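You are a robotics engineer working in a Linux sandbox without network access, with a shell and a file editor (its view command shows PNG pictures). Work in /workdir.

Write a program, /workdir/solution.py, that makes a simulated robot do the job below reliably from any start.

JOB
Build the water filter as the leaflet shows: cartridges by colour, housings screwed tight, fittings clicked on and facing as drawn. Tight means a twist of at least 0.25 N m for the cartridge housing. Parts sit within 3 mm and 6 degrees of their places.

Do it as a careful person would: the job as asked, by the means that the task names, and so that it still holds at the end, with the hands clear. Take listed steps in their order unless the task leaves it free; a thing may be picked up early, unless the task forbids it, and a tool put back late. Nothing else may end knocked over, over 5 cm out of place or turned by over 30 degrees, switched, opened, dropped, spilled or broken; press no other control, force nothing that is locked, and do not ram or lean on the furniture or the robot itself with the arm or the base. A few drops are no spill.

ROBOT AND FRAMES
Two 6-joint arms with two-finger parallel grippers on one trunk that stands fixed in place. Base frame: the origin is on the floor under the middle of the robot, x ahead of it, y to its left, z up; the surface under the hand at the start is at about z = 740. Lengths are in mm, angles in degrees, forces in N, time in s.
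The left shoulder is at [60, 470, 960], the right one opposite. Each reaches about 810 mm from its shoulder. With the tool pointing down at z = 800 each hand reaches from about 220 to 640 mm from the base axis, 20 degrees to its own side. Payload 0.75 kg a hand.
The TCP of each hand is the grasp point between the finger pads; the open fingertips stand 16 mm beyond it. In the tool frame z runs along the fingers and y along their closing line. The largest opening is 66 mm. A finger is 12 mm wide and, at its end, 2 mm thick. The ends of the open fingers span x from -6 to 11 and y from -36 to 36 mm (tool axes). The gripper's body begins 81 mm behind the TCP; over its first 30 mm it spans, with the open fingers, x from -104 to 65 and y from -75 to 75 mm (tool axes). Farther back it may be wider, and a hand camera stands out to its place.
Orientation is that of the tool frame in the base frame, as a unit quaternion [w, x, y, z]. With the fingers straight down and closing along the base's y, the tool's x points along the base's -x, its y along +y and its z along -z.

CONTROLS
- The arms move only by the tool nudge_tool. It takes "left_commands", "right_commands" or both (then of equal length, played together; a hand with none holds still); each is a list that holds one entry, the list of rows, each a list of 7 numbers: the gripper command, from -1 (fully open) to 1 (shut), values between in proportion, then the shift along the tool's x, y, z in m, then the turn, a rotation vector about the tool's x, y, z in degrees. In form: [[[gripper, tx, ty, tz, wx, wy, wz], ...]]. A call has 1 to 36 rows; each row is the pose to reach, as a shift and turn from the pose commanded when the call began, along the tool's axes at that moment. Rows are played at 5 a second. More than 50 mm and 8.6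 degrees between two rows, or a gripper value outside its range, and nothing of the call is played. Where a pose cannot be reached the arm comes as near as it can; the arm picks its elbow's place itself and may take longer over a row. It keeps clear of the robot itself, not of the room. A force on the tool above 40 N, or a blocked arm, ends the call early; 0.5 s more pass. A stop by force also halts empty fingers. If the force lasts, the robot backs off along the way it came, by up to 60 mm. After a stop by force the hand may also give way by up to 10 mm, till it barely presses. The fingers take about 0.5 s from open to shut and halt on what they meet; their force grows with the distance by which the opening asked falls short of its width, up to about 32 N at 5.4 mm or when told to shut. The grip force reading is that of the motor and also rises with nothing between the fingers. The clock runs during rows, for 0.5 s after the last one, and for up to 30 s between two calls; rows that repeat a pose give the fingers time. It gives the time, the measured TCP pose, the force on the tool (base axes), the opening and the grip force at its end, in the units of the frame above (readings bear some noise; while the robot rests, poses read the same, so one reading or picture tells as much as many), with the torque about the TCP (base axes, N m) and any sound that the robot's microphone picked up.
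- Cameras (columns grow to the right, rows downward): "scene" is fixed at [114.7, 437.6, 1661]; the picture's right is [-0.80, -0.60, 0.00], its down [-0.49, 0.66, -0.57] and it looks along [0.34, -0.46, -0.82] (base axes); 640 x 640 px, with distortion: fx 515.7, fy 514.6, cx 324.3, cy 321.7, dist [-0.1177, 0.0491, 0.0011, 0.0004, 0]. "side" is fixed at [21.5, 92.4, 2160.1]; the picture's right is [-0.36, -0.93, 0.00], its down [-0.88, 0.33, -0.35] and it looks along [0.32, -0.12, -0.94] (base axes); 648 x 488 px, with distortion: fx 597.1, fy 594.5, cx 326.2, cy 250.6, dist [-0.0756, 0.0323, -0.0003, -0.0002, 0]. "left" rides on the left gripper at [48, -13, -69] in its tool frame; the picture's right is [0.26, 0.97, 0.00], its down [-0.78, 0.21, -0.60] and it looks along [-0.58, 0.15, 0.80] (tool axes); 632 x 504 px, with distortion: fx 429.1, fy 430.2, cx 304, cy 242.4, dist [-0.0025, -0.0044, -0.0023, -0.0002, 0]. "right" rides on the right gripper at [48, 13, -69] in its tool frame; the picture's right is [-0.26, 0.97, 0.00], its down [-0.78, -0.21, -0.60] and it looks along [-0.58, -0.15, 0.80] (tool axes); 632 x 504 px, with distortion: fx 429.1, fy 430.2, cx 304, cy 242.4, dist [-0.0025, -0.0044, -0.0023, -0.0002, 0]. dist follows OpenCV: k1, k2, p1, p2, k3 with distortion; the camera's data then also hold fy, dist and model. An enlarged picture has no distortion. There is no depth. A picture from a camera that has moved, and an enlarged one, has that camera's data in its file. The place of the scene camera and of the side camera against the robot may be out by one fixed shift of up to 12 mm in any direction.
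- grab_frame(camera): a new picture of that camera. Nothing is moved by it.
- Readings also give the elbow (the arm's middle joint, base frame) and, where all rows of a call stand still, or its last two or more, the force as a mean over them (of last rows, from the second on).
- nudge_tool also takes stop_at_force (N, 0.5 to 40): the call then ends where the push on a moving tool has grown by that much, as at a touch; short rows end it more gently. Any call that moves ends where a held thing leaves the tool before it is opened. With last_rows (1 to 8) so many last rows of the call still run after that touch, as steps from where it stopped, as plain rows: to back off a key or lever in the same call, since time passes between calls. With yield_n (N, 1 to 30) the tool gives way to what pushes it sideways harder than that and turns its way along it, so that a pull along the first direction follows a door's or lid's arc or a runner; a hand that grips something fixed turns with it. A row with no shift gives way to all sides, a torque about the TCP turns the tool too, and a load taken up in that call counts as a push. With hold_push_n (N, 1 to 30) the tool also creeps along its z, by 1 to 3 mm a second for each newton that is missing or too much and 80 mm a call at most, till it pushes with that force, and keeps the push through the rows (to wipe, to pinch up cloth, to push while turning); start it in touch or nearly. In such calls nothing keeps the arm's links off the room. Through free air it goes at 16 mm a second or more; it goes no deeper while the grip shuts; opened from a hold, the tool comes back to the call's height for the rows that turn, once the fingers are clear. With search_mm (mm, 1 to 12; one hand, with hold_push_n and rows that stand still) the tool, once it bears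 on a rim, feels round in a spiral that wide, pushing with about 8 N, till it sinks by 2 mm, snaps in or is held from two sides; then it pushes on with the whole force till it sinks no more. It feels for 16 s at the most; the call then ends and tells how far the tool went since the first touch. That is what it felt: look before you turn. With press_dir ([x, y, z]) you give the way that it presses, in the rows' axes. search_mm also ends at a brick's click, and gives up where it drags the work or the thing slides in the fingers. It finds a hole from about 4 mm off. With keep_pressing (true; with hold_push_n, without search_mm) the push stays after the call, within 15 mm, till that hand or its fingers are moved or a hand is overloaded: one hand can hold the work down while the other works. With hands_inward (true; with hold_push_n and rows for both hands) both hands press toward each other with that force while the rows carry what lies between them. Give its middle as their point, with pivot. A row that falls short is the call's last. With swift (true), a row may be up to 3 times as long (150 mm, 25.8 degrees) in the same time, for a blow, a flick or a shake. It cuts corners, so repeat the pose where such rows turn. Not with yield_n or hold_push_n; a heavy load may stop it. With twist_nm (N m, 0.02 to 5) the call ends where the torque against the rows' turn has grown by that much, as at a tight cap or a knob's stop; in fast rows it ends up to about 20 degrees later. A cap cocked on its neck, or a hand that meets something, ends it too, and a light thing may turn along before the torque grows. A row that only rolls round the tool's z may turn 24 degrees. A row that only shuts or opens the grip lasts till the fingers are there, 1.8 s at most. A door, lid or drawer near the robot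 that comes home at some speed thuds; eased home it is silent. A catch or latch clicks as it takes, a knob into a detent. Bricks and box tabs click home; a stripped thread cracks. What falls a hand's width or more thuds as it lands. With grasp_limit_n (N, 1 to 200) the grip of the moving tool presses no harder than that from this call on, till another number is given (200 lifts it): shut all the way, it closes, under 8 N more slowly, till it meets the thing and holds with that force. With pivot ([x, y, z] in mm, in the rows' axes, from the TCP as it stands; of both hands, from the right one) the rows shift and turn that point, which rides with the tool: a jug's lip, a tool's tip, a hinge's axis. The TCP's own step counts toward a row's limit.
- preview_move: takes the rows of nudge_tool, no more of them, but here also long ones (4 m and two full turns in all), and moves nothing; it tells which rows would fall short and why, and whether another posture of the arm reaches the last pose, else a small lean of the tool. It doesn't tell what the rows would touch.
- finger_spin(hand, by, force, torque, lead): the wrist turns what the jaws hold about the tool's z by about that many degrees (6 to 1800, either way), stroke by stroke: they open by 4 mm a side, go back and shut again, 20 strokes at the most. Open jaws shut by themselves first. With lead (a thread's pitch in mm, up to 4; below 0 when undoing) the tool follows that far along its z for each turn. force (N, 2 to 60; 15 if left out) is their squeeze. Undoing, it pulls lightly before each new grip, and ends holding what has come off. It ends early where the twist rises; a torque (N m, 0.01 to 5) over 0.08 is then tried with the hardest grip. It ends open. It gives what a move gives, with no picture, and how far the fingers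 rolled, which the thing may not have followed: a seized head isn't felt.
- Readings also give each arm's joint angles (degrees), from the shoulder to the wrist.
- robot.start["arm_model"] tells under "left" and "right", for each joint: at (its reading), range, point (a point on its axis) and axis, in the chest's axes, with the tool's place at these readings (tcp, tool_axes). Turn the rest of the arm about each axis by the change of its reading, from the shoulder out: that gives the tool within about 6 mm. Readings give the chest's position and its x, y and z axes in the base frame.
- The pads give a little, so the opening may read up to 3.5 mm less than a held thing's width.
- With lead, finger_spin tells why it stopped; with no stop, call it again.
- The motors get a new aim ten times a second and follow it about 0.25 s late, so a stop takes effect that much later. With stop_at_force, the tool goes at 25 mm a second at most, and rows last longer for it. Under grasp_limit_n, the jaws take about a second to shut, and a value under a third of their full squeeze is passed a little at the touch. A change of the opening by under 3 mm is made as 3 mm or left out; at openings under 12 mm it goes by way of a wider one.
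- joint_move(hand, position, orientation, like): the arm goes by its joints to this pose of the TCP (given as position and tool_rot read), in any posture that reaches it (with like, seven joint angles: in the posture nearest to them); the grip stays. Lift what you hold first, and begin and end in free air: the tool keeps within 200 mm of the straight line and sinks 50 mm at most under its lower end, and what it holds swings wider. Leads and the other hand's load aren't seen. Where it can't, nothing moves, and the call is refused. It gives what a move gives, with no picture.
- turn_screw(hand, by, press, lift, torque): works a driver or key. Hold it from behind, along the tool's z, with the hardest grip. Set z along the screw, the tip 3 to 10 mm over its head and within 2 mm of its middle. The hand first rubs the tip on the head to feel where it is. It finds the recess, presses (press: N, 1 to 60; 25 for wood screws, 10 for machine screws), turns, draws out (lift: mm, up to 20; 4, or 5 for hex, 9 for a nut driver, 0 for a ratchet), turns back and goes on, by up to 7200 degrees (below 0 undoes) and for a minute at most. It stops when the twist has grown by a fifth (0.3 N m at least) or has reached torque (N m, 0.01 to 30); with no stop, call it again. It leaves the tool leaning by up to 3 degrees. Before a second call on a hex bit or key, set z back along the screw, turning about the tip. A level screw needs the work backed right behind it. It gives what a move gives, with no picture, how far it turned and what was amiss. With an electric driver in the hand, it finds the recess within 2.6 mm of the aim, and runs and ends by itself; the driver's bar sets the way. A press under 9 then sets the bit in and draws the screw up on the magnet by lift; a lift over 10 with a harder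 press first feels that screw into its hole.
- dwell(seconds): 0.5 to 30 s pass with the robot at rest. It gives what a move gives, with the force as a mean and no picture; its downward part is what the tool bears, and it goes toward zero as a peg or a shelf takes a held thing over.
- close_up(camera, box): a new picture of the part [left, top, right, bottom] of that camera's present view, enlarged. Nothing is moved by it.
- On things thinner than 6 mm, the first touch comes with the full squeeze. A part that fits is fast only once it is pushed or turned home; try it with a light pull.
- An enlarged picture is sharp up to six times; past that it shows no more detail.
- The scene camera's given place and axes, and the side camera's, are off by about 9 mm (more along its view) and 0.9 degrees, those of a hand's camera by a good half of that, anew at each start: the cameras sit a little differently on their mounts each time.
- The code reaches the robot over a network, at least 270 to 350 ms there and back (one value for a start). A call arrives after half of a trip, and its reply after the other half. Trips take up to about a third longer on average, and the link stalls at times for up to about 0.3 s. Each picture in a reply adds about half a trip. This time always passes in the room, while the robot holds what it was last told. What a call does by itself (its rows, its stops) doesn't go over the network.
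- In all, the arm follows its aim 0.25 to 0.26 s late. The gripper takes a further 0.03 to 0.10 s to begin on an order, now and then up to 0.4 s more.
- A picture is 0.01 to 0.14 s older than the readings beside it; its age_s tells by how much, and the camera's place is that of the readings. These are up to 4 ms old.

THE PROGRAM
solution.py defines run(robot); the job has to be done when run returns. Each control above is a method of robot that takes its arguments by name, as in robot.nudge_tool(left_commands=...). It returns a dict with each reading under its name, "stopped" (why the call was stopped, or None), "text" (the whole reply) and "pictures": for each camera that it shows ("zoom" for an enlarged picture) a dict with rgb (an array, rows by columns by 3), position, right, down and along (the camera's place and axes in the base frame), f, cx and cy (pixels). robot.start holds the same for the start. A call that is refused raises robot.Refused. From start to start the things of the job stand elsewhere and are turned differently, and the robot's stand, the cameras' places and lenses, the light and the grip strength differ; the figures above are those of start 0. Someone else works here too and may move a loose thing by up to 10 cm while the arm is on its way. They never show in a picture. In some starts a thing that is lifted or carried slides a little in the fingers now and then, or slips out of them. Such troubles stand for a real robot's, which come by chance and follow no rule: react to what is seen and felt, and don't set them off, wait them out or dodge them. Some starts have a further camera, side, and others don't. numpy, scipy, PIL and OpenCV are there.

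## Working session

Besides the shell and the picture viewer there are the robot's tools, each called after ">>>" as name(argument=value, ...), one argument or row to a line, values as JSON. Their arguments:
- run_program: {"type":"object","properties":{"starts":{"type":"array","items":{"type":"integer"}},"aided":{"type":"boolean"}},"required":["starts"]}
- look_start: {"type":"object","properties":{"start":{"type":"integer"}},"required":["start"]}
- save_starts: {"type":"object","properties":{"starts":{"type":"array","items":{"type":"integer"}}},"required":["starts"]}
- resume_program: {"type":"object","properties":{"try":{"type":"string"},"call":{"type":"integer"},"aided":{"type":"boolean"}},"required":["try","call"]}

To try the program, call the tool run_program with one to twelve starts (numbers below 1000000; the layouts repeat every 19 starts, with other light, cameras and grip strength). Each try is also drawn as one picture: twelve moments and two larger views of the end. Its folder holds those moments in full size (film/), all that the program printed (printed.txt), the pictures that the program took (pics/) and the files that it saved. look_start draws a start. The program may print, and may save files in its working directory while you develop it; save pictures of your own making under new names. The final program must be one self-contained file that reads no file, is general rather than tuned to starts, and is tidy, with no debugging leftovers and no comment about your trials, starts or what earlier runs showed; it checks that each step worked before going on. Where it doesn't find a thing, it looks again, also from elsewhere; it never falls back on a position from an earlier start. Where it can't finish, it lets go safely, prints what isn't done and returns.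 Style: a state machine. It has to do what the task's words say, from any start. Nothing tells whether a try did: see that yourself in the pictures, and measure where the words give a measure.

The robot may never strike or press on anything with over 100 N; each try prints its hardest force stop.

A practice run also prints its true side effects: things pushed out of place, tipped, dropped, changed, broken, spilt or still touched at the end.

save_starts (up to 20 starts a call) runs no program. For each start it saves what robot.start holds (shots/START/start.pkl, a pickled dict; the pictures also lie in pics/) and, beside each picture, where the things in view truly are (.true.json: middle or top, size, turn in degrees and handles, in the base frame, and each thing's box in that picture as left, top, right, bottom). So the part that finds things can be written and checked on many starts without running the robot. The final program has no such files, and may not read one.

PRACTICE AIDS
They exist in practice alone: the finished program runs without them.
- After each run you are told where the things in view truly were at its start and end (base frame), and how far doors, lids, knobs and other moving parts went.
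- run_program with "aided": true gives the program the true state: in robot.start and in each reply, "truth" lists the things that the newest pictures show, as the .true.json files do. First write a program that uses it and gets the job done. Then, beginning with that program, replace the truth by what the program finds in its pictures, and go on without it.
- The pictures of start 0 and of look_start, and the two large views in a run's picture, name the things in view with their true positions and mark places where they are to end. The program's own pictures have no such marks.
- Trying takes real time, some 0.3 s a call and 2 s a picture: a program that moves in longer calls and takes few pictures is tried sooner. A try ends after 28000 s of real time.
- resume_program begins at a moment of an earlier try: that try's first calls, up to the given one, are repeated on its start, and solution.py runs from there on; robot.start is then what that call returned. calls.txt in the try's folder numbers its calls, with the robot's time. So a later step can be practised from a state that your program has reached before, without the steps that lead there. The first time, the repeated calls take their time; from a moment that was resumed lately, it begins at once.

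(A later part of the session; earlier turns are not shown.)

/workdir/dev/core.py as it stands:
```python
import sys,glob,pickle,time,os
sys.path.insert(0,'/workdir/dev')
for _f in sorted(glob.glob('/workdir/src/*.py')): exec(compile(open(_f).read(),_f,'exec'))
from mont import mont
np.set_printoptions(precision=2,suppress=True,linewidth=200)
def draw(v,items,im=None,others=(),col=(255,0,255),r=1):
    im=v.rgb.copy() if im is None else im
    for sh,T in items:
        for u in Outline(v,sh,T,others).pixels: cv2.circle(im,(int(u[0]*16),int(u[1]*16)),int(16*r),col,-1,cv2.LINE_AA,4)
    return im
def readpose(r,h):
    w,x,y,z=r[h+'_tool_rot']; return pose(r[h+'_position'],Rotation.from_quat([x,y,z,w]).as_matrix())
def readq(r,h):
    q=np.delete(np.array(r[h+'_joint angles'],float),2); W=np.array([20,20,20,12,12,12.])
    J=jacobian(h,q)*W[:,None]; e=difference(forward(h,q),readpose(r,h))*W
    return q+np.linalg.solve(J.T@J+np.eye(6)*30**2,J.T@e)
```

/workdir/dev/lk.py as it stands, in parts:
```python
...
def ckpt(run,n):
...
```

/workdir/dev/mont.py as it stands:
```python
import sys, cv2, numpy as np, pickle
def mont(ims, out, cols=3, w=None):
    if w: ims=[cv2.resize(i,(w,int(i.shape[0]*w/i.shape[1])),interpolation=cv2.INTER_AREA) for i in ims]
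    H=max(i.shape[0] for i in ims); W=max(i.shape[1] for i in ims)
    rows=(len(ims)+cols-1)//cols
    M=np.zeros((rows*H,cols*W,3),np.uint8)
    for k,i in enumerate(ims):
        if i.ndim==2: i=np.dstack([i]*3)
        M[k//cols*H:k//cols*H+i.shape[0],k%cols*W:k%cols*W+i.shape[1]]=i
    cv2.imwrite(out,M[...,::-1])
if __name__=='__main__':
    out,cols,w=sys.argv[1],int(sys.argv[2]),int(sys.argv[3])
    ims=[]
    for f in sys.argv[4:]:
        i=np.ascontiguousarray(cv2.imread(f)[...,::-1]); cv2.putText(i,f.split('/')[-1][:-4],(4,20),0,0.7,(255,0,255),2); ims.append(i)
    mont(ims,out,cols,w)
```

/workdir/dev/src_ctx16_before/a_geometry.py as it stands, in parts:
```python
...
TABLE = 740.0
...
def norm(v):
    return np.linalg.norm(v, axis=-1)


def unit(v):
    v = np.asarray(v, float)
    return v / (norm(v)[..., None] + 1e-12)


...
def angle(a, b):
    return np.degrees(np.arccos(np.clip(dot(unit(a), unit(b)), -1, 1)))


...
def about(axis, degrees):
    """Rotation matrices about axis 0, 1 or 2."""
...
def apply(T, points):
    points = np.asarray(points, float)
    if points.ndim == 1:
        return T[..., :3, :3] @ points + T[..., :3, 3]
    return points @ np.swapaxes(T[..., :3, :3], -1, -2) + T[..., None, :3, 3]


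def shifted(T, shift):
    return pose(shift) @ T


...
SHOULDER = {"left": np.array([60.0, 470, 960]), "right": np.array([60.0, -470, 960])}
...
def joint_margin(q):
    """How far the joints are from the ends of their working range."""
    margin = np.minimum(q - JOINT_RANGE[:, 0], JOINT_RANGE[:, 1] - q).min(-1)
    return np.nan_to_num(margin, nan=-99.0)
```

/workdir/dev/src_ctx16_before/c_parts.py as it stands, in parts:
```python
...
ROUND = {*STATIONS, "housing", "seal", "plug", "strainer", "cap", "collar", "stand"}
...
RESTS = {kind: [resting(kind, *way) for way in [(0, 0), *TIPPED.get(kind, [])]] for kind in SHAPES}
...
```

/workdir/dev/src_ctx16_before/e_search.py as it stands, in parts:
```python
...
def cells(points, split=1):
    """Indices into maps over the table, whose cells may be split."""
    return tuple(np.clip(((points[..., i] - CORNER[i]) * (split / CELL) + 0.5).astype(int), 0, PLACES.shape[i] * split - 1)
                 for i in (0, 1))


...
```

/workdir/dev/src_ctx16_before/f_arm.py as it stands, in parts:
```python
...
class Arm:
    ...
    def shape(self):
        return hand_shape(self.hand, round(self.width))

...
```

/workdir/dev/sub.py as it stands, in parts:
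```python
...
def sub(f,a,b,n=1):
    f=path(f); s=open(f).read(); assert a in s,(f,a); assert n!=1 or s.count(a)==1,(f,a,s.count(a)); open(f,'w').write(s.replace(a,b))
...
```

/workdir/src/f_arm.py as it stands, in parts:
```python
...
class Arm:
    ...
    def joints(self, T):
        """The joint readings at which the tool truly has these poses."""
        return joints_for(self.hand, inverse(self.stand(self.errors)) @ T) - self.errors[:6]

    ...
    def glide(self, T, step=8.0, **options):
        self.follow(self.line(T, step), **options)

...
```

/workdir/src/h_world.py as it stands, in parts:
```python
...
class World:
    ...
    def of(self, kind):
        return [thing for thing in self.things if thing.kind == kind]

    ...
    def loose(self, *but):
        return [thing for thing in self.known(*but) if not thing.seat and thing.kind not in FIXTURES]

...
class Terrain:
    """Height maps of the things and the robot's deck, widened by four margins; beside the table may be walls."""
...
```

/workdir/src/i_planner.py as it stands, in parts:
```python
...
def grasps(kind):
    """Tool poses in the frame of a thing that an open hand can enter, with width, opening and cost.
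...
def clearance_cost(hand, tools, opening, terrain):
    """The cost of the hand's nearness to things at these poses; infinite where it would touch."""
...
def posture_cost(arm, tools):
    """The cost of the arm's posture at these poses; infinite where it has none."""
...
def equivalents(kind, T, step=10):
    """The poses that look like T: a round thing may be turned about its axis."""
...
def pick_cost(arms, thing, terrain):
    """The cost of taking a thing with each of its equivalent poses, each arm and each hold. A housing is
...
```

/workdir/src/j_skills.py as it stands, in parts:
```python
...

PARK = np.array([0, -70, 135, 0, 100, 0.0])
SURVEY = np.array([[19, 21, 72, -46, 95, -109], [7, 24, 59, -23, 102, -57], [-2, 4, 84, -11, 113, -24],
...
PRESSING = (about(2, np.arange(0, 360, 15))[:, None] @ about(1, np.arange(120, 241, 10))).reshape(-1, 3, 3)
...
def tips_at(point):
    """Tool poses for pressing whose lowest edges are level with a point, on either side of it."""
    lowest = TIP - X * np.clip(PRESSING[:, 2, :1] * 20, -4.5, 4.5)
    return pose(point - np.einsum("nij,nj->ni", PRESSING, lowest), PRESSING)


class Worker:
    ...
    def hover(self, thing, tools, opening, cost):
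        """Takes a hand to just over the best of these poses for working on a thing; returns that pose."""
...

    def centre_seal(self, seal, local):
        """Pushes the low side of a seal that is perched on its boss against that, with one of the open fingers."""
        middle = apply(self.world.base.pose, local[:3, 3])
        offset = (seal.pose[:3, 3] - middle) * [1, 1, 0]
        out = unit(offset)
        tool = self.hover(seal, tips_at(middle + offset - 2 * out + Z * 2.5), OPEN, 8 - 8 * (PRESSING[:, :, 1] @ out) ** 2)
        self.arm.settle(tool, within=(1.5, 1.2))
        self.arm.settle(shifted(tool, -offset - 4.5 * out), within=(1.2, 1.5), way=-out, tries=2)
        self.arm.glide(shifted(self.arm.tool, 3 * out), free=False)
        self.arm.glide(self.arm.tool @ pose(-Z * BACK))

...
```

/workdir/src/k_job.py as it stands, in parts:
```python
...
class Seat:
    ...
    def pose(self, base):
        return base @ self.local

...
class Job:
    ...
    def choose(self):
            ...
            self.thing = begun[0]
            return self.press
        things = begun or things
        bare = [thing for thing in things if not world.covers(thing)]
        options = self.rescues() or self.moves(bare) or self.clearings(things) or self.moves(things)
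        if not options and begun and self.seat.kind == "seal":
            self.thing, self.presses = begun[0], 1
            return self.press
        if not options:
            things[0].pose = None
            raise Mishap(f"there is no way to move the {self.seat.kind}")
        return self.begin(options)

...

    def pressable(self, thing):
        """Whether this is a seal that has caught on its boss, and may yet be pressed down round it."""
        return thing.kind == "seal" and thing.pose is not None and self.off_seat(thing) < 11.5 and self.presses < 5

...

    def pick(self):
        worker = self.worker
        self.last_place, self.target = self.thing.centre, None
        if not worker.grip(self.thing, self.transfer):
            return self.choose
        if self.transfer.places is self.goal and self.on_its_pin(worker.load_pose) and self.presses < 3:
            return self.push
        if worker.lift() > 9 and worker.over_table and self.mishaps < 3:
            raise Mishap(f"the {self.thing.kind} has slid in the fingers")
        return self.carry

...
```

```bash
cd /workdir; ls runs/060_start117/film runs/060_start125/film; head -c 1500 runs/060_start117/calls.txt; echo; grep -n "fell short\|out of reach" runs/060_start126/log.txt | head -30 | cut -c1-260
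```

```text
runs/060_start117/film:
00_0s.png
01_0s.png
02_8s.png
03_8s.png
04_8s.png
05_8s.png
06_14s.png
07_14s.png
08_14s.png
09_14s.png
10_19s.png
11_19s.png

runs/060_start125/film:
00_0s.png
01_15s.png
02_27s.png
03_40s.png
04_55s.png
05_67s.png
06_74s.png
07_95s.png
08_106s.png
09_121s.png
10_135s.png
11_148s.png
1 3.5 s nudge_tool
2 8.2 s nudge_tool
3 9.2 s nudge_tool
4 10.6 s nudge_tool
5 12.0 s nudge_tool
6 13.0 s nudge_tool
7 14.4 s nudge_tool
8 16.1 s nudge_tool
9 17.1 s nudge_tool
10 18.5 s nudge_tool

46: 146   379    !!  left hand out of reach, approached as far as the arm can: row 31 (row 31: the arm can't take that pose from this posture; short by 22.0 mm and 5.0 degrees)
47: 146   379 MISHAP pick the arm fell short
52: 154   410    !!  left hand out of reach, approached as far as the arm can: row 32 (row 32: the arm can't take that pose from this posture; short by 11.0 mm and 3.0 degrees)
53: 154   410 MISHAP pick the arm fell short
57: 162   440    !!  left hand out of reach, approached as far as the arm can: row 27 (row 27: the arm can't take that pose from this posture; short by 17.0 mm and 3.0 degrees)
58: 162   440 MISHAP pick the arm fell short
62: 170   468    !!  left hand out of reach, approached as far as the arm can: row 3 (row 3: the arm can't take that pose from this posture; short by 5.0 mm and 1.0 degrees)
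63: 170   468 MISHAP pick the arm fell short
99: 231   624    !!  left hand out of reach, approached as far as the arm can: row 5 (row 5: the arm can't take that pose from this posture; short by 11.0 mm and 3.0 degrees)
100: 231   624 MISHAP pick the arm fell short
105: 240   656    !!  left hand out of reach, approached as far as the arm can: row 8 (row 8: the arm can't take that pose from this posture; short by 11.0 mm and 3.0 degrees)
106: 240   656 MISHAP pick the arm fell short
234: 414  1052    !!  left hand out of reach, approached as far as the arm can: row 33 (row 33: the arm can't take that pose from this posture; short by 8.0 mm and 2.0 degrees)
235: 414  1052 MISHAP pick the arm fell short
435: 837  2064    !!  left hand out of reach, approached as far as the arm can: row 8 (row 8: the arm can't take that pose from this posture; short by 7.0 mm and 2.0 degrees)
436: 837  2064 MISHAP pick the arm fell short
488: 909  2274    !!  left hand out of reach, approached as far as the arm can: row 32 (row 32: the arm can't take that pose from this posture; short by 14.0 mm and 4.0 degrees)
489: 909  2274 MISHAP pick the arm fell short
552:1012  2581    !!  left hand out of reach, approached as far as the arm can: row 30 (row 30: the arm can't take that pose from this posture; short by 8.0 mm and 1.0 degrees)
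553:1012  2581 MISHAP pick the arm fell short
739:1294  3264    !!  left hand out of reach, approached as far as the arm can: row 2 (row 2: the arm can't take that pose from this posture; short by 9.0 mm and 1.0 degrees)
760:    raise Mishap(reply["stopped"] or "the arm fell short")
761:<run_path>.Mishap: the arm fell short
```

View /workdir/runs/060_start125/film.png

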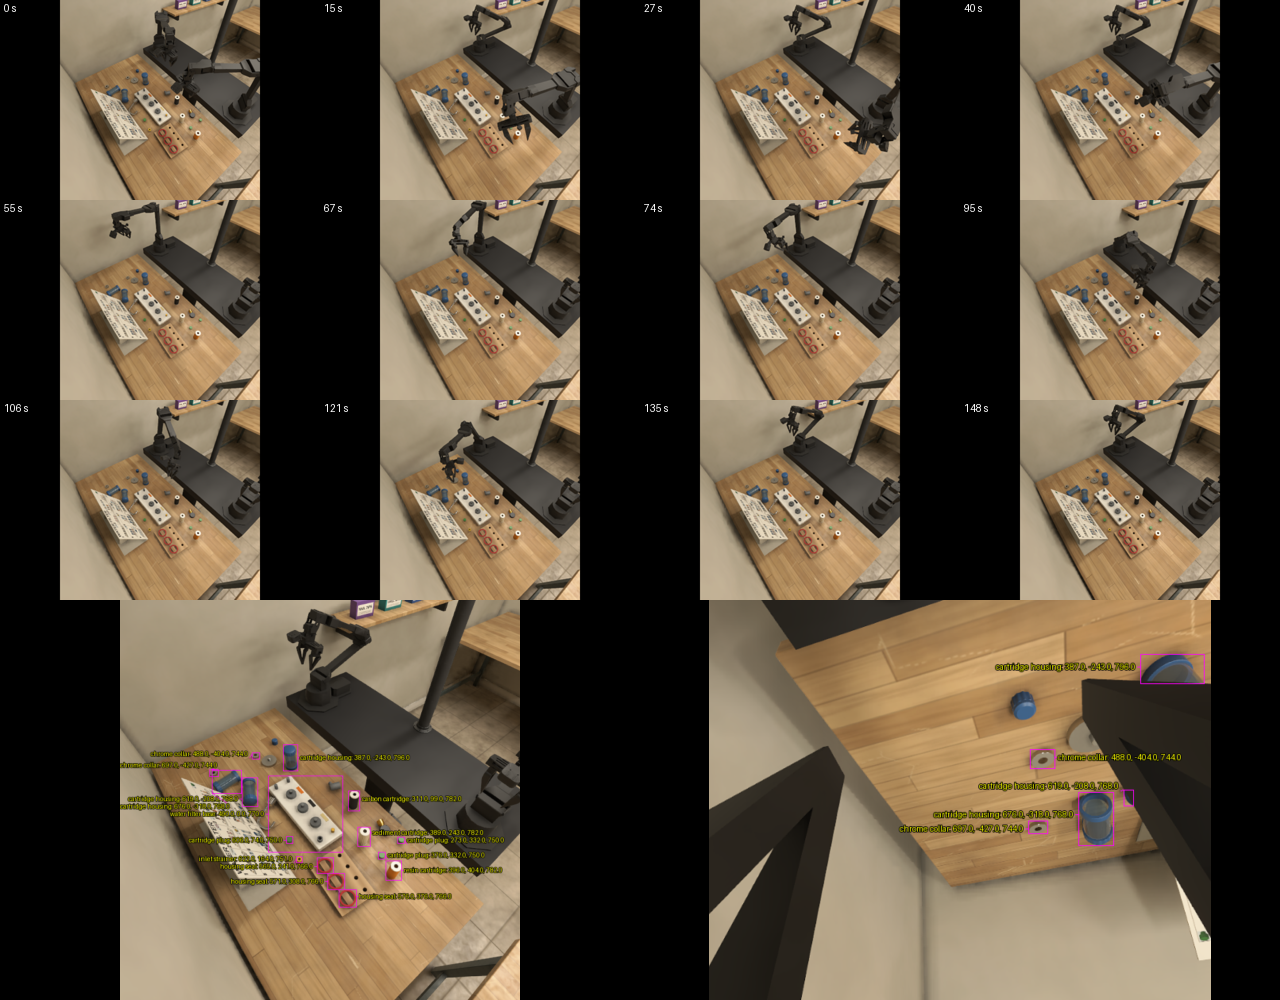

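```bash
cd /workdir; sed -i 's/PARK = np.array(\[0, -70, 135, 0, 100, 0.0\])/PARK = np.array([0, -50, 125, 0, 90, 0.0])/' src/j_skills.py; grep -n "^PARK" src/j_skills.py; n=$(grep -n "not seen in the fingers" runs/060_start124/log.txt | head -1 | cut -d: -f1); sed -n "$((n-22)),$((n+30))p" runs/060_start124/log.txt | cut -c1-230
```

```text
5:PARK = np.array([0, -50, 125, 0, 90, 0.0])
 550  1422   jaws 0 -> 54.9 [0.1 0.1 0.1]
 554  1432   turn (12, 0.0) [ 8  9 10 10] F [-7.3 -6.5  3. ] lean 15.0 [488.6 -99.3 883.5] [-2.3  2.1 -0.5]
 556  1436   jaws 66.0 -> 65.9 [0.4 0.1 0. ]
 558  1444   jaws 0 -> 55.2 [0.1 0.  0. ]
 562  1455   turn (12, 0.0) [ 7  3  8 11] F [-6.  -6.   2.9] lean 15.0 [488.5 -99.3 883.5] [-1.8  2.2 -0.9]
 564  1458   jaws 66.0 -> 65.9 [ 0.3 -0.  -0.1]
 566  1467   jaws 0 -> 54.7 [ 0.4  0.  -0.1]
 578  1489   turn (12, 0.0) [ 7 10 10  4  7  5  4  6  5  7  8 13] F [-6.1 -5.8  2.8] lean 15.0 [488.5 -99.  883.5] [-1.2  1.6 -1.5]
 580  1492   jaws 66.0 -> 65.7 [ 0.4  0.2 -0.1]
 582  1501   jaws 0 -> 54.7 [-0.6  0.3  0.2]
 594  1522   turn (12, 0.0) [ 6  7  3  5  8  6 11  2  7  4  5  0] F [-1.7 -1.6  3.3] lean 15.0 [488.8 -99.1 883.5] [-1.7  1.8 -1.4]
 596  1526   jaws 66.0 -> 65.8 [ 0.3  0.  -0.2]
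 598  1534   jaws 0 -> 55.2 [0.3 0.2 0.2]
 599  1536   turn (0, 0.42) [49] F [12.9  8.5  1.7] lean 15.0 [488.6 -99.3 883.5] [-0.5 -0.6  0.1]
 601  1539   jaws 66.0 -> 65.9 [-0.2  0.4  0.3]
 606  1550   locate q0.82 s0.60 [-0.1 -1.6  0.7  0.1  0.2 -0. ] moved
 606  1550   cpu choose 17
 606  1550 TRANSFER housing right from [ 662. -503.  766.] tilt 90 at 56 lean 22 w 50.5 -> SEAT [ 492. -181.  779.] tilt 0 lean 80 cost 5.3
 607  1569   jaws 62.0 -> 62.0 [-1.9 -0.6  1.5]
 610  1579   observe housing q0.71 s0.72 n1 [-0.2  1.4 -1.3  0.2  0.1  0.1]
 615  1589   jaws 0 -> 49.7 [ 1.1  0.  -0.8]
 617  1592   load housing q0.05/0.21 s0.57 [ 0.  0.  0. -0. -0.  0.] w 40.0
 617  1592 MISHAP pick the housing is not seen in the fingers
 617  1592 RECOVER
 618  1594    !! stopped in row 1 (right hand): the held thing left the tool; the commanded pose is now the measured one
 618  1594 MISHAP recover stopped in row 1 (right hand): the held thing left the tool; the commanded pose is now the measured one
 618  1594 RECOVER
 620  1597   jaws 12.0 -> 12.0 [ 0.  0. -0.]
 623  1605   jaws 66.0 -> 65.8 [-1.6  1.5  0.3]
 626  1612   locate q0.82 s0.80 [0.1 0.3 0.2 0.3 0.1 0. ] 
 626  1612 SEARCH
 635  1636   locate q0.60 s0.26 [ 1.3 -3.   0.4  0.1 -0.1  0. ] 
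 635  1636   check housing False q0.24 s0.18 [-0.7  0.8  1.6 -0.   0.2  0. ]
 635  1636   find [('housing', [817.0, -420.0, 764.0])]
 635  1636   find []
 635  1636 MISHAP choose there is no way to move the housing
 635  1636 RECOVER
 641  1657   locate q0.82 s0.72 [-0.5  0.2  0.5  0.1  0.3  0. ] 
 641  1657 SEARCH
 680  1768   jaws 66.0 -> 65.9 [ 0.7 -0.1  0.1]
 706  1838   locate q0.83 s1.32 [ 0.4 -0.4 -0.   0.  -0.2  0. ] 
 706  1838   check housing False q0.12 s0.13 [ 0.7 -0.2  0.8  0.3 -0.6  0. ]
 706  1838   find [('housing', [813.0, -415.0, 767.0]), ('collar', [303.0, -40.0, 746.0])]
 706  1838   find []
 706  1838   cpu search 13
 706  1838 MISHAP choose there is no way to move the housing
 706  1838 RECOVER
 712  1865   locate q0.85 s0.96 [-0.2 -0.4 -0.7 -0.   0.1 -0.1] 
 712  1865 SEARCH
 797  2080   locate q0.79 s1.84 [-0.1 -0.8 -0.1  0.1 -0.2  0.1] 
 797  2080   check housing False q0.16 s0.16 [ 0.2 -0.3 -1.5 -0.4 -1.2  0. ]
 797  2080   find [('housing', [818.0, -422.0, 763.0])]
 797  2080   find []
```

```bash
cd /workdir/runs/060_start124; ls p06[0-3]*; sed -n 606,622p calls.txt; ls pics | grep -E "^6(0|1|2)" ; python3 ../../dev/mont.py /workdir/v/a.png 3 520 $(ls p0610*.jpg p0617*.jpg) $(ls pics/*_right.png | awk -F'[/_]' '$2>=617 && $2<=630' | head -2)
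```

```text
p0610obs_housing.jpg
p0617look_housing.jpg
p0635chk_housing.jpg
606 1550.5 s grab_frame
607 1569.4 s nudge_tool
608 1577.6 s nudge_tool
609 1578.8 s nudge_tool
610 1579.3 s grab_frame
611 1581.7 s nudge_tool
612 1583.8 s nudge_tool
613 1585.4 s nudge_tool
614 1587.1 s nudge_tool
615 1589.3 s nudge_tool
616 1591.6 s nudge_tool
617 1592.1 s grab_frame
618 1594.0 s nudge_tool
619 1595.1 s nudge_tool
620 1597.0 s nudge_tool
621 1599.6 s nudge_tool
622 1603.6 s nudge_tool
```

View /workdir/v/a.png

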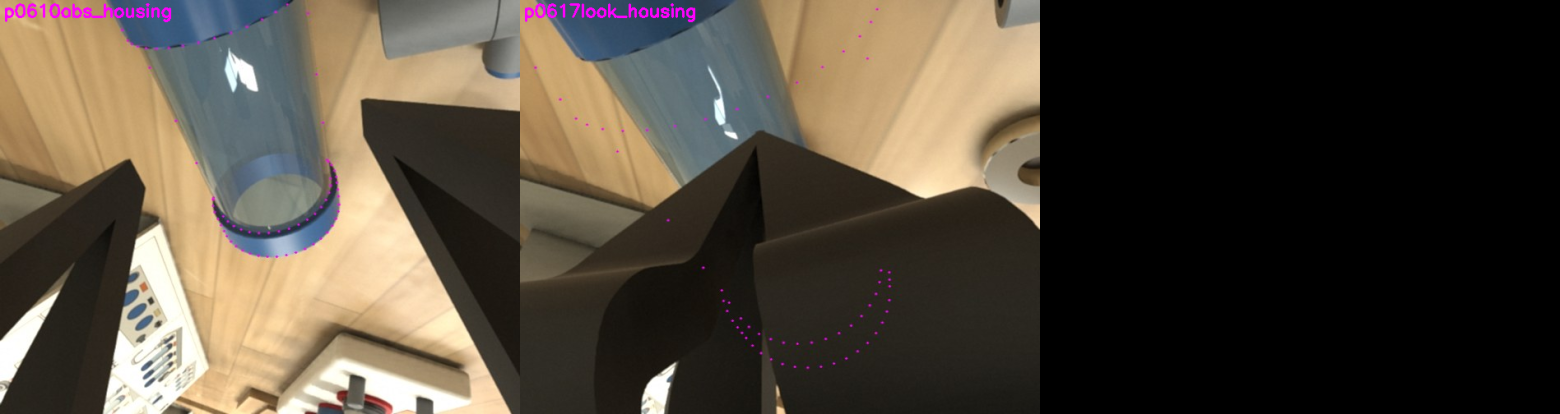

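```bash
cd /workdir; cat src/i_planner.py; cat dev/lk.py | head -50; sed -n 130,187p src/a_geometry.py
```

```text
# ---------------------------------------------------------------- planning

BACK = 45.0
BULGES = np.array([[-104, 0, -120], [68, 0, -85], [0, 76, -85], [0, -76, -85]])
LENSES = np.array([[48, -13, -69], [48, 13, -69]])


# Where a thing may be gripped: point, closing lines, width, depth on the pads, cost.
SITES = {
    **{name: [((0, 0, 73), [Y], 36, 6, 0), ((0, 0, 46), [Y], 36, 6, 0.6)] for name in STATIONS},
    "housing": [((0, 0, 100), [Y], 55, 6, 0), ((0, 0, 58), [Y], 50.5, 6, 0.3), ((0, 0, 58), [Y], 50.5, 12, 0.9),
                ((0, 0, 8), [Y], 55.4, 8, 0.7)],
    "seal": [((0, 24.8, 2.3), [Y], 6, 10.5, 0), ((0, 24.8, 2.3), [Y], 6, 13.5, 1.5)],
    "plug": [((0, 0, 15.5), [Y], 22.8, 12.5, 0), ((0, 0, 17), [Y], 22.8, 13, 0.5), ((0, 0, 12.5), [Y], 22.8, 12.5, 1)],
    "strainer": [((0, 0, 18), [Y], 19.6, 12.5, 0), ((0, 0, 19.5), [Y], 19.6, 13, 0.5), ((0, 0, 15.5), [Y], 19.6, 12.5, 1)],
    "cap": [((0, 0, 14), [Y], 29, 9, 0), ((0, 0, 19), [Y], 29, 13, 0.8)],
    "collar": [((0, 0, 5.5), [Y], 35.6, 12.5, 0), ((0, 0, 7), [Y], 35.6, 13, 0.5)],
    "gauge": [((0, 0, 45), [X], 42, 10.5, 0), ((0, 0, 47), [Y], 16.2, 8, 0), ((0, 0, 12), round_z(), 26, 11, 0.6),
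              ((0, 0, 45), round_y(-50, -35, -18, 18, 35, 50), 42, 11.5, 0.5)],
    "elbow": [((0, 0, 29), round_z(75, 90, 105), 31, 8, 0), ((-8, 0, 33.8), [X], 47.3, 12.5, 0.8),
              ((0, 0, 13), round_z(), 31, 10, 0.4), ((0, 0, 22), [Z], 44, 10, 0.8)],
    "faucet": [((0, 0, 40), round_z(), 10.8, 11.5, 0), ((0, 0, 52), round_z(), 10.8, 11.5, 0.5),
               ((0, 0, 80), round_z(), 10.8, 12, 0.9), ((0, 0, 17), round_z(), 32, 9, 0),
               ((33, 0, 124.8), [Z], 10.8, 12.5, 3)],
}
STOPOVER_RESTS = {"elbow": [0, 1, 2], "strainer": [0, 1, 2], "faucet": [1, 2], "seal": [0], "collar": [0]}


@lru_cache(None)
def hand_cloud(hand, opening):
    """Points on a hand, and for each the margin that it has to keep."""
    solids = hand_shape(hand, opening).solids
    points = np.vstack([solid.surface(7.0 if index < 2 else 18.0) for index, solid in enumerate(solids)])
    points = points[(points[:, 2] > -25) | (np.arange(len(points)) % 3 == 0) | (points[:, 2] < -74)]
    points = np.random.default_rng(0).permutation(points).astype(np.float32)
    return points, (points[:, 2] < -25).astype(int)


@lru_cache(None)
def grasps(kind):
    """Tool poses in the frame of a thing that an open hand can enter, with width, opening and cost.
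    Those cost more in which the thing blinds the hand's camera."""
    shape, found = SHAPES[kind], []
    for point, lines, width, depth, cost in SITES[kind]:
        opening = min(round(width) + (8 if kind == "seal" else 12), OPEN)
        points = np.vstack([hand_shape(hand, opening).cloud for hand in HANDS])
        points = np.vstack([points[points[:, 2] > -130] - Z * back for back in (0, 12, 25)])
        shut = fingers_shape(round(width) + 4).cloud
        margin = np.where((shut[:, 2] < -12) & (kind == "elbow"), 3.5, 0.5)
        for line, slant, flip in product(lines, range(-180, 180, 5 if kind in ROUND else 10), (0, 180)):
            R = align(Y, line) @ about(1, 180 + slant) @ about(2, flip)
            T = pose(point - R @ [TIP[0], 0, depth], R)
            if (shape.distance(apply(T, shut)) > margin).all() and shape.distance(apply(T, points)).min() > 2.5:
                found.append((T, width, opening, cost + 2 * (shape.distance(apply(T, LENSES)).min() < 18)))
    return tuple(map(np.array, zip(*found)))


def clearance_cost(hand, tools, opening, terrain):
    """The cost of the hand's nearness to things at these poses; infinite where it would touch."""
    points, margins = hand_cloud(hand, opening)
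    cost = np.zeros(len(tools))
    for part in (slice(0, 40), slice(40, None)):
        for index in np.array_split(np.flatnonzero(cost < np.inf), len(tools) // 600 + 1):
            at = apply(tools[index].astype(np.float32), points[part])
            for wider, least, price in ((0, (-2.6, 0), np.inf), (0, (-2.6, 3), 6), (1, (0.5, 7), 1.2), (2, (1.5, 14), 0.4)):
                near = (terrain.gap(at, margins[part] + wider) < np.take(least, margins[part])).any(1)
                cost[index[near]] = np.maximum(cost[index[near]], price)
                index, at = index[~near], at[~near]
    return cost


def forearm_gap(hand, q, terrain):
    """How far the forearm stays above the things."""
    _, elbow, wrist, _ = chain(hand, q)
    return terrain.gap(np.linspace(wrist, elbow, 10)[1:7], 3).min(0) - 40


def posture_cost(arm, tools):
    """The cost of the arm's posture at these poses; infinite where it has none."""
    q = arm.joints(tools)
    lean = angle(tools[..., :3, 2], -Z)
    gaze = angle(tools[..., :3, :3] @ arm.mount[:3, 2], -Z)
    cost = ((lean / 50) ** 2 + (np.maximum(gaze - 60, 0) / 35) ** 2 + (tools[..., 2, 1] / 0.45) ** 2
            + (np.maximum(62 - q[..., 2], 0) / 20) ** 2
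            + (np.maximum(28 - q[..., 4], 0) / 12) ** 2 + (np.maximum(12 - joint_margin(q), 0) / 8) ** 2)
    cramped = norm(apply(tools, BULGES) - SHOULDER[arm.hand]).min(-1) < 115
    return np.where((joint_margin(q) > 1.5) & (lean < 95) & ~cramped, cost, np.inf)


def snag_cost(tools, snags):
    """The cost of poses that are like those at which things have gone wrong more than once."""
    alike = sum(np.exp(-(((tools - T)[:, :3] / [0.6, 0.6, 0.6, 70]) ** 2).sum((1, 2))) for T in snags)
    return 3 * np.maximum(alike - 1, 0)


def tool_cost(arm, tools, opening, lift, terrain):
    """The cost of working at these poses, coming along the tool and leaving upward or the other way round."""
    cost = posture_cost(arm, tools) + snag_cost(tools, terrain.snags)
    index = np.flatnonzero(cost < np.inf)
    behind = tools[index] @ pose(-Z * BACK)
    reached = np.minimum(joint_margin(arm.joints(behind)), joint_margin(arm.joints(shifted(tools[index], Z * lift))))
    cost[index[(reached < 0.5) | (forearm_gap(arm.hand, arm.joints(tools[index]), terrain) < 0)]] = np.inf
    for back in (0, BACK):
        index = np.flatnonzero(cost < np.inf)
        cost[index] += clearance_cost(arm.hand, tools[index] @ pose(-Z * back), opening, terrain)
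    return cost


class Places:
    """Places for a thing, each with the poses that are as good as one another there."""

    def __init__(self, poses, travel=0.0, host=None, cost=0.0):
        self.poses, self.travel, self.host, self.cost = np.array(poses), travel, host, cost

    def costs(self, arm, holds, openings, terrain):
        """The cost of each place, pose and hold."""
        cost = np.full((*self.poses.shape[:2], len(holds)), np.inf)
        tilts = (self.poses[0, :, None] @ holds)[..., 2, :3]
        level = ((abs(tilts[..., 1]) < 0.66) & (tilts[..., 2] < 0.1)).any(0)
        for opening in set(openings[level]):
            index = np.flatnonzero(level & (openings == opening))
            tools = self.poses[:, :, None] @ holds[index]
            cost[..., index] = tool_cost(arm, tools.reshape(-1, 4, 4), opening, self.travel + 25,
                                         terrain).reshape(tools.shape[:3])
        return cost


def equivalents(kind, T, step=10):
    """The poses that look like T: a round thing may be turned about its axis."""
    if kind not in ROUND:
        return T[None]
    if abs(T[2, 2]) > 0.9:
        return T @ pose(R=about(2, np.arange(0, 360, step)))
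    across = unit(np.cross(Z, T[:3, 2]))
    return pose(T[:3, 3], np.c_[np.cross(across, T[:3, 2]), across, T[:3, 2]] @ about(2, np.arange(-40, 41, 10)))


def stopovers(world, thing, terrain, away_from=None):
    """Places on the table, or on the stand, where a thing can wait."""
    kind, turns = thing.kind, pose(R=about(2, np.arange(0, 360, 30)))
    room = np.minimum(terrain.room[::2, ::2], world.inland - 25)
    room[(PLACES[..., 0] < 280) | (np.min([norm(PLACES - at[:2]) for at in SHOULDER.values()], 0) > 620)] = 0
    if away_from is not None:
        room[norm(PLACES - away_from[:2]) < 190] = 0
    spots = []
    while room.max() > 25 and len(spots) < 70:
        spots.append(PLACES[np.unravel_index(room.argmax(), room.shape)])
        room[norm(PLACES - spots[-1]) < 35 + 0.1 * abs(spots[-1][1])] = 0
    spots = pose(np.c_[np.reshape(spots, (-1, 2)), np.full(len(spots), TABLE)])
    found = []
    for index in STOPOVER_RESTS.get(kind, [0, 1]):
        poses = shifted(spots[:, None] @ turns @ RESTS[kind][index], Z * 3 * (kind == "seal"))
        points = apply(poses, thing.shape.cloud[::3])
        free = (terrain.room[cells(points, 2)] > 12).all(-1) & (world.inland[cells(points)] > 30).all(-1)
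        if kind in ROUND and index == 0:
            poses = np.array([equivalents(kind, T, 20) for T in poses[free.all(1), 0]])
        else:
            poses = poses[free][:, None]
        if len(poses):
            inland = world.inland[cells(apply(poses[:, 0], thing.shape.centre))]
            found.append(Places(poses, cost=0.5 * (index > 0) + np.maximum(1 - inland / 160, 0) * 2))
    stand = world.of("stand")[0]
    if kind == "faucet" and stand.pose is not None:
        found.append(Places((levelled(stand.pose, TABLE) @ ON_STAND @ turns)[:, None], STAND_PIN, stand, 1.5))
    return found


class Transfer:
    """One move of a thing: the arm, the hold, the pose it is taken at, and where it goes."""

    def __init__(self, arm, hold, width, opening, source, places, poses, cost):
        self.arm, self.hold, self.width, self.opening = arm, hold, width, opening
        self.source, self.places, self.poses, self.cost = source, places, poses, cost


def refuge(arm, world, thing, hold, width, opening):
    """The transfer that puts a held thing down where that is easiest, or None."""
    terrain, options = Terrain(world), []
    for places in stopovers(world, thing, terrain):
        for rise in (0, 8):
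            raised = Places(shifted(places.poses, Z * rise), places.travel)
            cost = raised.costs(arm, hold[None], np.array([opening]), terrain).min((1, 2)) + places.cost + rise
            options.append((cost.min(), places, raised.poses[cost.argmin()]))
    cost, places, poses = min(options, key=lambda option: option[0], default=(np.inf, None, None))
    return Transfer(arm, hold, width, opening, None, places, poses, cost) if cost < np.inf else None


def pick_cost(arms, thing, terrain):
    """The cost of taking a thing with each of its equivalent poses, each arm and each hold. A housing is
    heavy enough to swing down in fingers that hold it by one end."""
    holds, _, openings, _ = grasps(thing.kind)
    source = Places([equivalents(thing.kind, thing.pose)], thing.travel)
    lever = norm(apply(thing.pose @ holds, TIP / 2)[:, :2] - thing.centre[:2]) * (thing.kind == "housing")
    return np.stack([source.costs(arm, holds, openings, terrain)[0] for arm in arms], 1) + (lever / 27) ** 2


def plan(arms, world, thing, goal, terrain, ahead=None, away_from=None):
    """The first transfer of the cheapest chain that brings a thing to the goal, or None. Given the
    terrain that lies ahead, the thing is only brought to where it can wait for that time."""
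    holds, widths, openings, own = grasps(thing.kind)

    def step(places):
        costs = [places.costs(arm, holds, openings, ahead or terrain).min(1) for arm in arms]
        return np.stack(costs, 1) + np.reshape(places.cost, (-1, 1, 1)) + own

    first = pick_cost(arms, thing, terrain)
    if first.min() == np.inf:
        return None
    stops, onward = [goal], step(goal)
    if ahead or (first.min(0) + onward).min() > 4.5:
        stops += stopovers(world, thing, ahead or terrain, away_from)
        steps = np.concatenate([onward, *map(step, stops[1:])])
        rest = np.r_[0, np.full(len(steps) - 1, np.inf)]
        for _ in range(3):
            rest = np.minimum(rest, 3 + (steps + (steps + rest[:, None, None]).min(0)).min((1, 2)))
        rest[0] = np.inf if ahead else 0
        onward = steps + rest[:, None, None]
    total = first.min(0) + onward
    if total.min() == np.inf:
        return None
    place, hand, hold = np.unravel_index(total.argmin(), total.shape)
    places, poses = [(places, poses) for places in stops for poses in places.poses][place]
    source = equivalents(thing.kind, thing.pose)[first[:, hand, hold].argmin()]
    return Transfer(arms[hand], holds[hold], widths[hold], openings[hold], source, places, poses, total.min())
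from core import *
def looks(run):
    out={}
    for L in pickle.load(open(glob.glob(f'/workdir/runs/{run}*/looks.pkl')[0],'rb')):
        T=L['pose']; v=View(dict(rgb=cv2.imdecode(L['jpg'],1)[...,::-1],f=L['focal'][0],fy=L['focal'][1],cx=L['middle'][0],cy=L['middle'][1],dist=L['lens'],position=T[:3,3],right=T[:3,0],down=T[:3,1],along=T[:3,2]),L.get('wood'))
        v.screens=[(hand_shape(L['hand'],round(L['width'])) if L.get('far') else fingers_shape(round(L['width'])),L['tool'])]; v.L=L; out[L['n']]=v
    return out
def ckpt(run,n):
    d=pickle.load(open(glob.glob(f'/workdir/runs/{run}*/c{n:04d}.pkl')[0],'rb')); arms={}
    for a in d['arms']:
        arm=arms[a['hand']]=Arm.__new__(Arm); arm.__dict__=dict(a)
    W=World(); W.inland=d['inland']; seats=leaflet(d['base0'])
    for t,(P,tr,k) in zip(W.things,d['things']):
        t.pose,t.travel=P,tr
        if k is not None: t.seat=min((s for s in seats if s.kind==k[0]),key=lambda s:norm(s.local[:3,3]-k[1][:3,3])); t.seat.thing=t
    return arms,W,seats
def touching(run,c,n):
    arms,W,_=ckpt(run,c)
    for h,k,t,a0,aims,q0,q,ok,F,M in pickle.load(open(glob.glob(f'/workdir/runs/{run}*/fr.pkl')[0],'rb')):
        if k==n:
            T=arms[h].tool_at(q); P=np.vstack([s.surface(4.) for s in hand_shape(h,60).solids]); Q=apply(T,P); print('tcp',T[:3,3],'z',T[:3,2],'x',T[:3,0])
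            print('table',(Q[:,2].min()-TABLE).round(1),P[Q[:,2].argmin()])
            for th in W.known():
                d=th.shape.distance(apply(inverse(th.pose),Q))
                if d.min()<25: print(th.kind,d.min().round(1),'tool pt',P[d.argmin()].round(),'world',Q[d.argmin()].round())
            return T,W
def finds(run,n=None):
    f=sorted(glob.glob(f'/workdir/runs/{run}*/find*.pkl'))[0] if n is None else glob.glob(f'/workdir/runs/{run}*/find{n:04d}.pkl')[0]
    d=pickle.load(open(f,'rb')); views=[]
    for L in d['views']:
        L.setdefault('wood',wood_tint(cv2.imread(f"{os.path.dirname(f)}/pics/000_{L['hand']}.png")[...,::-1]))
        T=L['pose']; v=View(dict(rgb=cv2.imdecode(L['jpg'],1)[...,::-1],f=L['focal'][0],fy=L['focal'][1],cx=L['middle'][0],cy=L['middle'][1],dist=L['lens'],position=T[:3,3],right=T[:3,0],down=T[:3,1],along=T[:3,2]),L.get('wood'))
        v.screens=[(fingers_shape(w),P) for w,P in L['screens']]; views.append(v)
    W=World(); W.inland=d['inland']
    for t,(k,P) in zip(W.things,d['things']): t.pose=P
    return views,W,d['args']
def unpack(L):
    T=L['pose']; v=View(dict(rgb=cv2.imdecode(L['jpg'],1)[...,::-1],f=L['focal'][0],fy=L['focal'][1],cx=L['middle'][0],cy=L['middle'][1],dist=L['lens'],position=T[:3,3],right=T[:3,0],down=T[:3,1],along=T[:3,2]),L.get('wood'))
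    v.screens=[(fingers_shape(w),P) for w,P in L['screens']]; return v
def heading(v):
    return np.degrees(np.arctan2(v[..., 1], v[..., 0]))


# ---------------------------------------------------------------- kinematics

SHOULDER = {"left": np.array([60.0, 470, 960]), "right": np.array([60.0, -470, 960])}
MIRROR = {"left": np.array([-1, 1, 1, -1, 1, -1]), "right": np.ones(6)}
UPPER_ARM, FOREARM, HAND_LENGTH = np.hypot(300, 60), 300.0, 199.8
ELBOW_SET = np.degrees(np.arctan2(60, 300))
FLANGE = about(1, 90.0)
JOINT_RANGE = np.array([[-115, 115], [-80, 69.8], [30, 152], [-160, 160], [6, 123], [-171, 171]])
JOINT_LIMITS = JOINT_RANGE + np.outer([3, 0, 3.5, 3, 2.5, 3], [-1, 1])


def chain(hand, q):
    """Tool pose, elbow, wrist and the six joint axes for joint angles q."""
    q = np.asarray(q, float) * MIRROR[hand]
    waist = about(2, q[..., 0])
    elbow = SHOULDER[hand] + (waist @ about(1, q[..., 1] + ELBOW_SET))[..., 2] * UPPER_ARM
    forearm = waist @ about(1, q[..., 1] + q[..., 2] - 90)
    wrist = elbow + forearm[..., 0] * FOREARM
    rolled = forearm @ about(0, q[..., 3])
    R = rolled @ about(1, q[..., 4]) @ about(0, q[..., 5]) @ FLANGE
    axes = np.stack([waist[..., 2], waist[..., 1], waist[..., 1],
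                     forearm[..., 0], rolled[..., 1], R[..., 2]], -2)
    return pose(wrist + R[..., 2] * HAND_LENGTH, R), elbow, wrist, axes * MIRROR[hand][:, None]


def forward(hand, q):
    return chain(hand, q)[0]


def jacobian(hand, q):
    """Tool shift and turn for each degree of each joint."""
    T, elbow, wrist, axes = chain(hand, q)
    points = np.array([SHOULDER[hand]] * 2 + [elbow] + [wrist] * 3)
    return np.hstack([np.radians(np.cross(axes, T[:3, 3] - points)), axes]).T


def joints_for(hand, T):
    """Elbow-up joint angles for tool poses; NaN where the arm is too short."""
    w = T[..., :3, 3] - T[..., :3, 2] * HAND_LENGTH - SHOULDER[hand]
    span, out = norm(w), norm(w[..., :2])
    cosine = (UPPER_ARM ** 2 + span ** 2 - FOREARM ** 2) / (2 * UPPER_ARM * span)
    upper = np.arctan2(out, w[..., 2]) - np.arccos(np.where(abs(cosine) <= 1, cosine, np.nan))
    pitch = np.degrees(np.arctan2(UPPER_ARM * np.cos(upper) - w[..., 2], out - UPPER_ARM * np.sin(upper)))
    lift = np.degrees(upper) - ELBOW_SET
    M = about(1, -pitch) @ about(2, -heading(w)) @ T[..., :3, :3] @ FLANGE.T
    wrist = np.degrees([np.arctan2(M[..., 1, 0], -M[..., 2, 0]), np.arccos(np.clip(M[..., 0, 0], -1, 1)),
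                        np.arctan2(M[..., 0, 1], M[..., 0, 2])])
    return np.stack([heading(w), lift, pitch + 90 - lift, *wrist], -1) * MIRROR[hand]


def joint_margin(q):
    """How far the joints are from the ends of their working range."""
    margin = np.minimum(q - JOINT_RANGE[:, 0], JOINT_RANGE[:, 1] - q).min(-1)
    return np.nan_to_num(margin, nan=-99.0)
```

```bash
cd /workdir/dev; ls ../runs/060_start124/c*.pkl | tail -5; cat > t80.py <<'E'
from lk import *
import core
n=int(sorted(glob.glob('/workdir/runs/060_start124/c*.pkl'))[-1][-8:-4])
for f in sorted(glob.glob('/workdir/runs/060_start124/c*.pkl'))[-6:]:
    arms,W,seats=ckpt('060_start124',int(f[-8:-4]))
    H=[t for t in W.of('housing') if not t.seat][0]
    print(f[-9:],None if H.pose is None else (H.pose[:3,3].round(),H.pose[:3,2].round(2)))
    if H.pose is not None: keep=arms,W,H
arms,W,H=keep; A=list(arms.values())
print('inland',W.inland[cells(H.centre)])
ter=Terrain(W,H); holds,_,op,_=grasps('housing')
tools=(equivalents('housing',H.pose)[:,None]@holds).reshape(-1,4,4)
a=arms['right']; q=a.joints(tools); print('ik',np.isfinite(q).all(1).sum(),'margin',(joint_margin(q)>1.5).sum(),'posture',np.isfinite(posture_cost(a,tools)).sum())
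ok=np.isfinite(q).all(1); cl=clearance_cost('right',tools[ok],66,ter); print('ik & clear',np.isfinite(cl).sum())
for T,qq in list(zip(tools[ok][np.isfinite(cl)],q[ok][np.isfinite(cl)]))[::6][:14]: print(qq.round(),T[:3,3].round(),angle(T[:3,2],-Z).round())
# map
W2=W
for t in W.loose(H): t.pose=None
ter=Terrain(W,H)
for kind in ('housing','sediment','cap','collar','gauge','elbow','faucet','plug','strainer'):
    t=W.of(kind)[0] if kind!='housing' else H
    for ri,rest in enumerate(RESTS[kind][:2]):
        row=[]
        for psi in range(0,360,30):
            best_r=0
            for r in range(660,860,15):
                T=pose([0,0,TABLE],about(2,psi))@rest; c=apply(T,t.shape.centre); t.pose=shifted(T,np.r_[60+r-c[0],-470-c[1],0]); t.travel=0
                if pick_cost([a],t,ter).min()<np.inf: best_r=r
            row.append(best_r)
            if kind in ROUND and ri==0: break
        print(kind,ri,row,flush=True)
    t.pose=None
E
timeout 500 python3 t80.py
```

```text
../runs/060_start124/c1094.pkl
../runs/060_start124/c1179.pkl
../runs/060_start124/c1184.pkl
../runs/060_start124/c1280.pkl
../runs/060_start124/c1285.pkl
c1089.pkl (array([ 791., -371.,  766.]), array([ 0.46, -0.89, -0.01]))
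c1094.pkl None
c1179.pkl (array([ 792., -371.,  763.]), array([ 0.45, -0.89,  0.  ]))
c1184.pkl None
c1280.pkl (array([ 790., -371.,  766.]), array([ 0.46, -0.89, -0.01]))
c1285.pkl None
inland 104.0
ik 11 margin 0 posture 0
ik & clear 0
housing 0 [765]
housing 1 [780, 780, 750, 720, 735, 765, 780, 765, 735, 720, 750, 780]
sediment 0 [750]
sediment 1 [720, 720, 675, 660, 690, 750, 765, 750, 690, 660, 675, 720]
cap 0 [735]
cap 1 [720, 720, 705, 720, 705, 735, 735, 735, 705, 720, 705, 720]
collar 0 [720]
gauge 0 [735, 720, 750, 750, 750, 720, 735, 720, 750, 750, 750, 720]
gauge 1 [750, 750, 705, 690, 720, 735, 735, 735, 705, 690, 705, 750]
elbow 0 [720, 720, 705, 735, 735, 735, 735, 735, 735, 735, 705, 720]
elbow 1 [735, 735, 720, 720, 705, 720, 735, 735, 690, 705, 705, 735]
faucet 0 [780, 780, 765, 765, 735, 705, 720, 705, 735, 765, 765, 780]
faucet 1 [780, 750, 690, 705, 735, 720, 735, 750, 735, 720, 750, 780]
plug 0 [735]
plug 1 [735, 720, 705, 690, 705, 735, 735, 735, 705, 690, 705, 720]
strainer 0 [735]
strainer 1 [720, 720, 720, 705, 720, 735, 735, 735, 720, 705, 720, 720]
```

```bash
cd /workdir/dev; ls ../runs/060_start124/c*.pkl | xargs -n1 basename | tr '\n' ' '; python3 - <<'E'
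from sub import sub
J='src/j_skills.py'; K='src/k_job.py'
sub(J,'''    def centre_seal(self, seal, local):''','''    def draw_near(self, thing, out):
        """Bears on the top of a thing with the shut fingers and pulls, so that it rolls or slides nearer."""
        points, middle = apply(thing.pose, thing.shape.cloud), thing.centre + 6 * out
        tops = points[points[:, 2] > points[:, 2].max() - 3]
        tops, thing.pose = tops[::len(tops) // 40 + 1], None
        cost = np.repeat(norm((tops - middle)[:, :2]) / 5, len(PRESSING))
        tool = self.hover(thing, np.concatenate([tips_at(top) for top in tops]), 0, cost)
        for way in (0, 45):
            self.arm.glide(shifted(tool, -Z * 3 - out * way), free=False, push=-Z * 3)
        self.arm.glide(shifted(self.arm.tool, Z * 40 - out * 20))

    def centre_seal(self, seal, local):''')
sub(K,'''        if not options:
            things[0].pose = None
''','''        if not options and norm(self.reach_to(things[0])) > 680:
            self.thing = things[0]
            return self.fetch
        if not options:
            things[0].pose = None
''')
sub(K,'''    def pressable(self, thing):''','''    def reach_to(self, thing):
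        """The level way to a thing from the nearer shoulder."""
        return min(((thing.centre - shoulder) * [1, 1, 0] for shoulder in SHOULDER.values()), key=norm)

    def pressable(self, thing):''')
sub(K,'''    def pick(self):''','''    def fetch(self):
        """Brings a thing into reach that has got too far out to be gripped."""
        self.last_place = self.thing.centre
        self.worker.draw_near(self.thing, unit(self.reach_to(self.thing)))
        return self.search

    def pick(self):''')
E
grep -n "resume" -B2 -A22 h.py | sed -n 1,90p | cut -c1-220
```

```text
c0071.pkl c0098.pkl c0136.pkl c0153.pkl c0173.pkl c0189.pkl c0200.pkl c0208.pkl c0233.pkl c0266.pkl c0285.pkl c0311.pkl c0333.pkl c0356.pkl c0374.pkl c0397.pkl c0508.pkl c0606.pkl c0626.pkl c0635.pkl c0641.pkl c0706.pkl c0712.pkl c0797.pkl c0802.pkl c0898.pkl c0903.pkl c0988.pkl c0993.pkl c1089.pkl c1094.pkl c1179.pkl c1184.pkl c1280.pkl c1285.pkl 222-def run(robot):
223-    robot=Counted(robot); log(os.getcwd())
224:    if CFG.get('resume'):
225:        job=restore(robot,pickle.load(open(CFG['resume'],'rb'))); job.survey=job.choose
226-    else: job=Job(robot)
227-    DEV['worker']=job.worker; DEV['job']=job
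228-    for name in [n for n in 'survey search choose pick carry set_down mount tighten check recover finish press release locate push accept confirm make_room'.split() if hasattr(job,n)]:
229-        def wrapped(f=getattr(job,name),name=name):
230-            if name=='choose':
231-                if CFG.get('kinds'):
232-                    job.seats.sort(key=lambda s:s.kind not in CFG['kinds'])
233-                    if job.mishaps>=5 and job.waiting:
234-                        s=job.waiting[0]; th=[t for t in job.world.of(s.kind) if not t.seat]; t=([t for t in th if t.pose is None]+[job.thing]*(job.thing in th)+th)[0]
235-                        log('GIVEUP',s.kind); print('GIVEUP',s.kind); job.seat,job.thing=s,t; job.accept()
236-                    if all(s.thing for s in job.seats if s.kind in CFG['kinds']): return None
237-                pickle.dump(snapshot(job),open(f"c{DEV['n']:04d}.pkl",'wb'))
238-                if sum(bool(s.thing) for s in job.seats)>=CFG.get('seats',99) or DEV.get('mis',0)>=CFG.get('mishaps',99): return None
239-            t0=time.process_time()
240-            if name=='tighten': log('TIGHTEN')
241-            if name in ('search','recover','press','push'): log(name.upper())
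242-            try: return f()
243-            except (ValueError,LookupError): log('MISHAP',traceback.format_exc()); DEV['mis']=DEV.get('mis',0)+1; raise
244-            except Mishap as m: log('MISHAP',name,m); DEV['mis']=DEV.get('mis',0)+1; raise
245-            finally:
246-                if time.process_time()-t0>5: log('  cpu',name,round(time.process_time()-t0))
247-        setattr(job,name,wrapped)
248:    if CFG.get('resume'): job.survey=job.choose
249-    try: job.run()
250-    except Exception: log(traceback.format_exc()); print(traceback.format_exc()[-300:])
251-    try:
252-        if CFG.get('audit',1): audit(job)
253-    except Exception: log(traceback.format_exc())
254-    pickle.dump(FR,open('fr.pkl','wb')); pickle.dump(LOOKS,open('looks.pkl','wb'))
255-    log('END seated',sum(bool(s.thing) for s in job.seats),'mishaps',DEV.get('mis',0)); print('seated',sum(bool(s.thing) for s in job.seats),'of',len(job.seats),'calls',DEV['n'])
```

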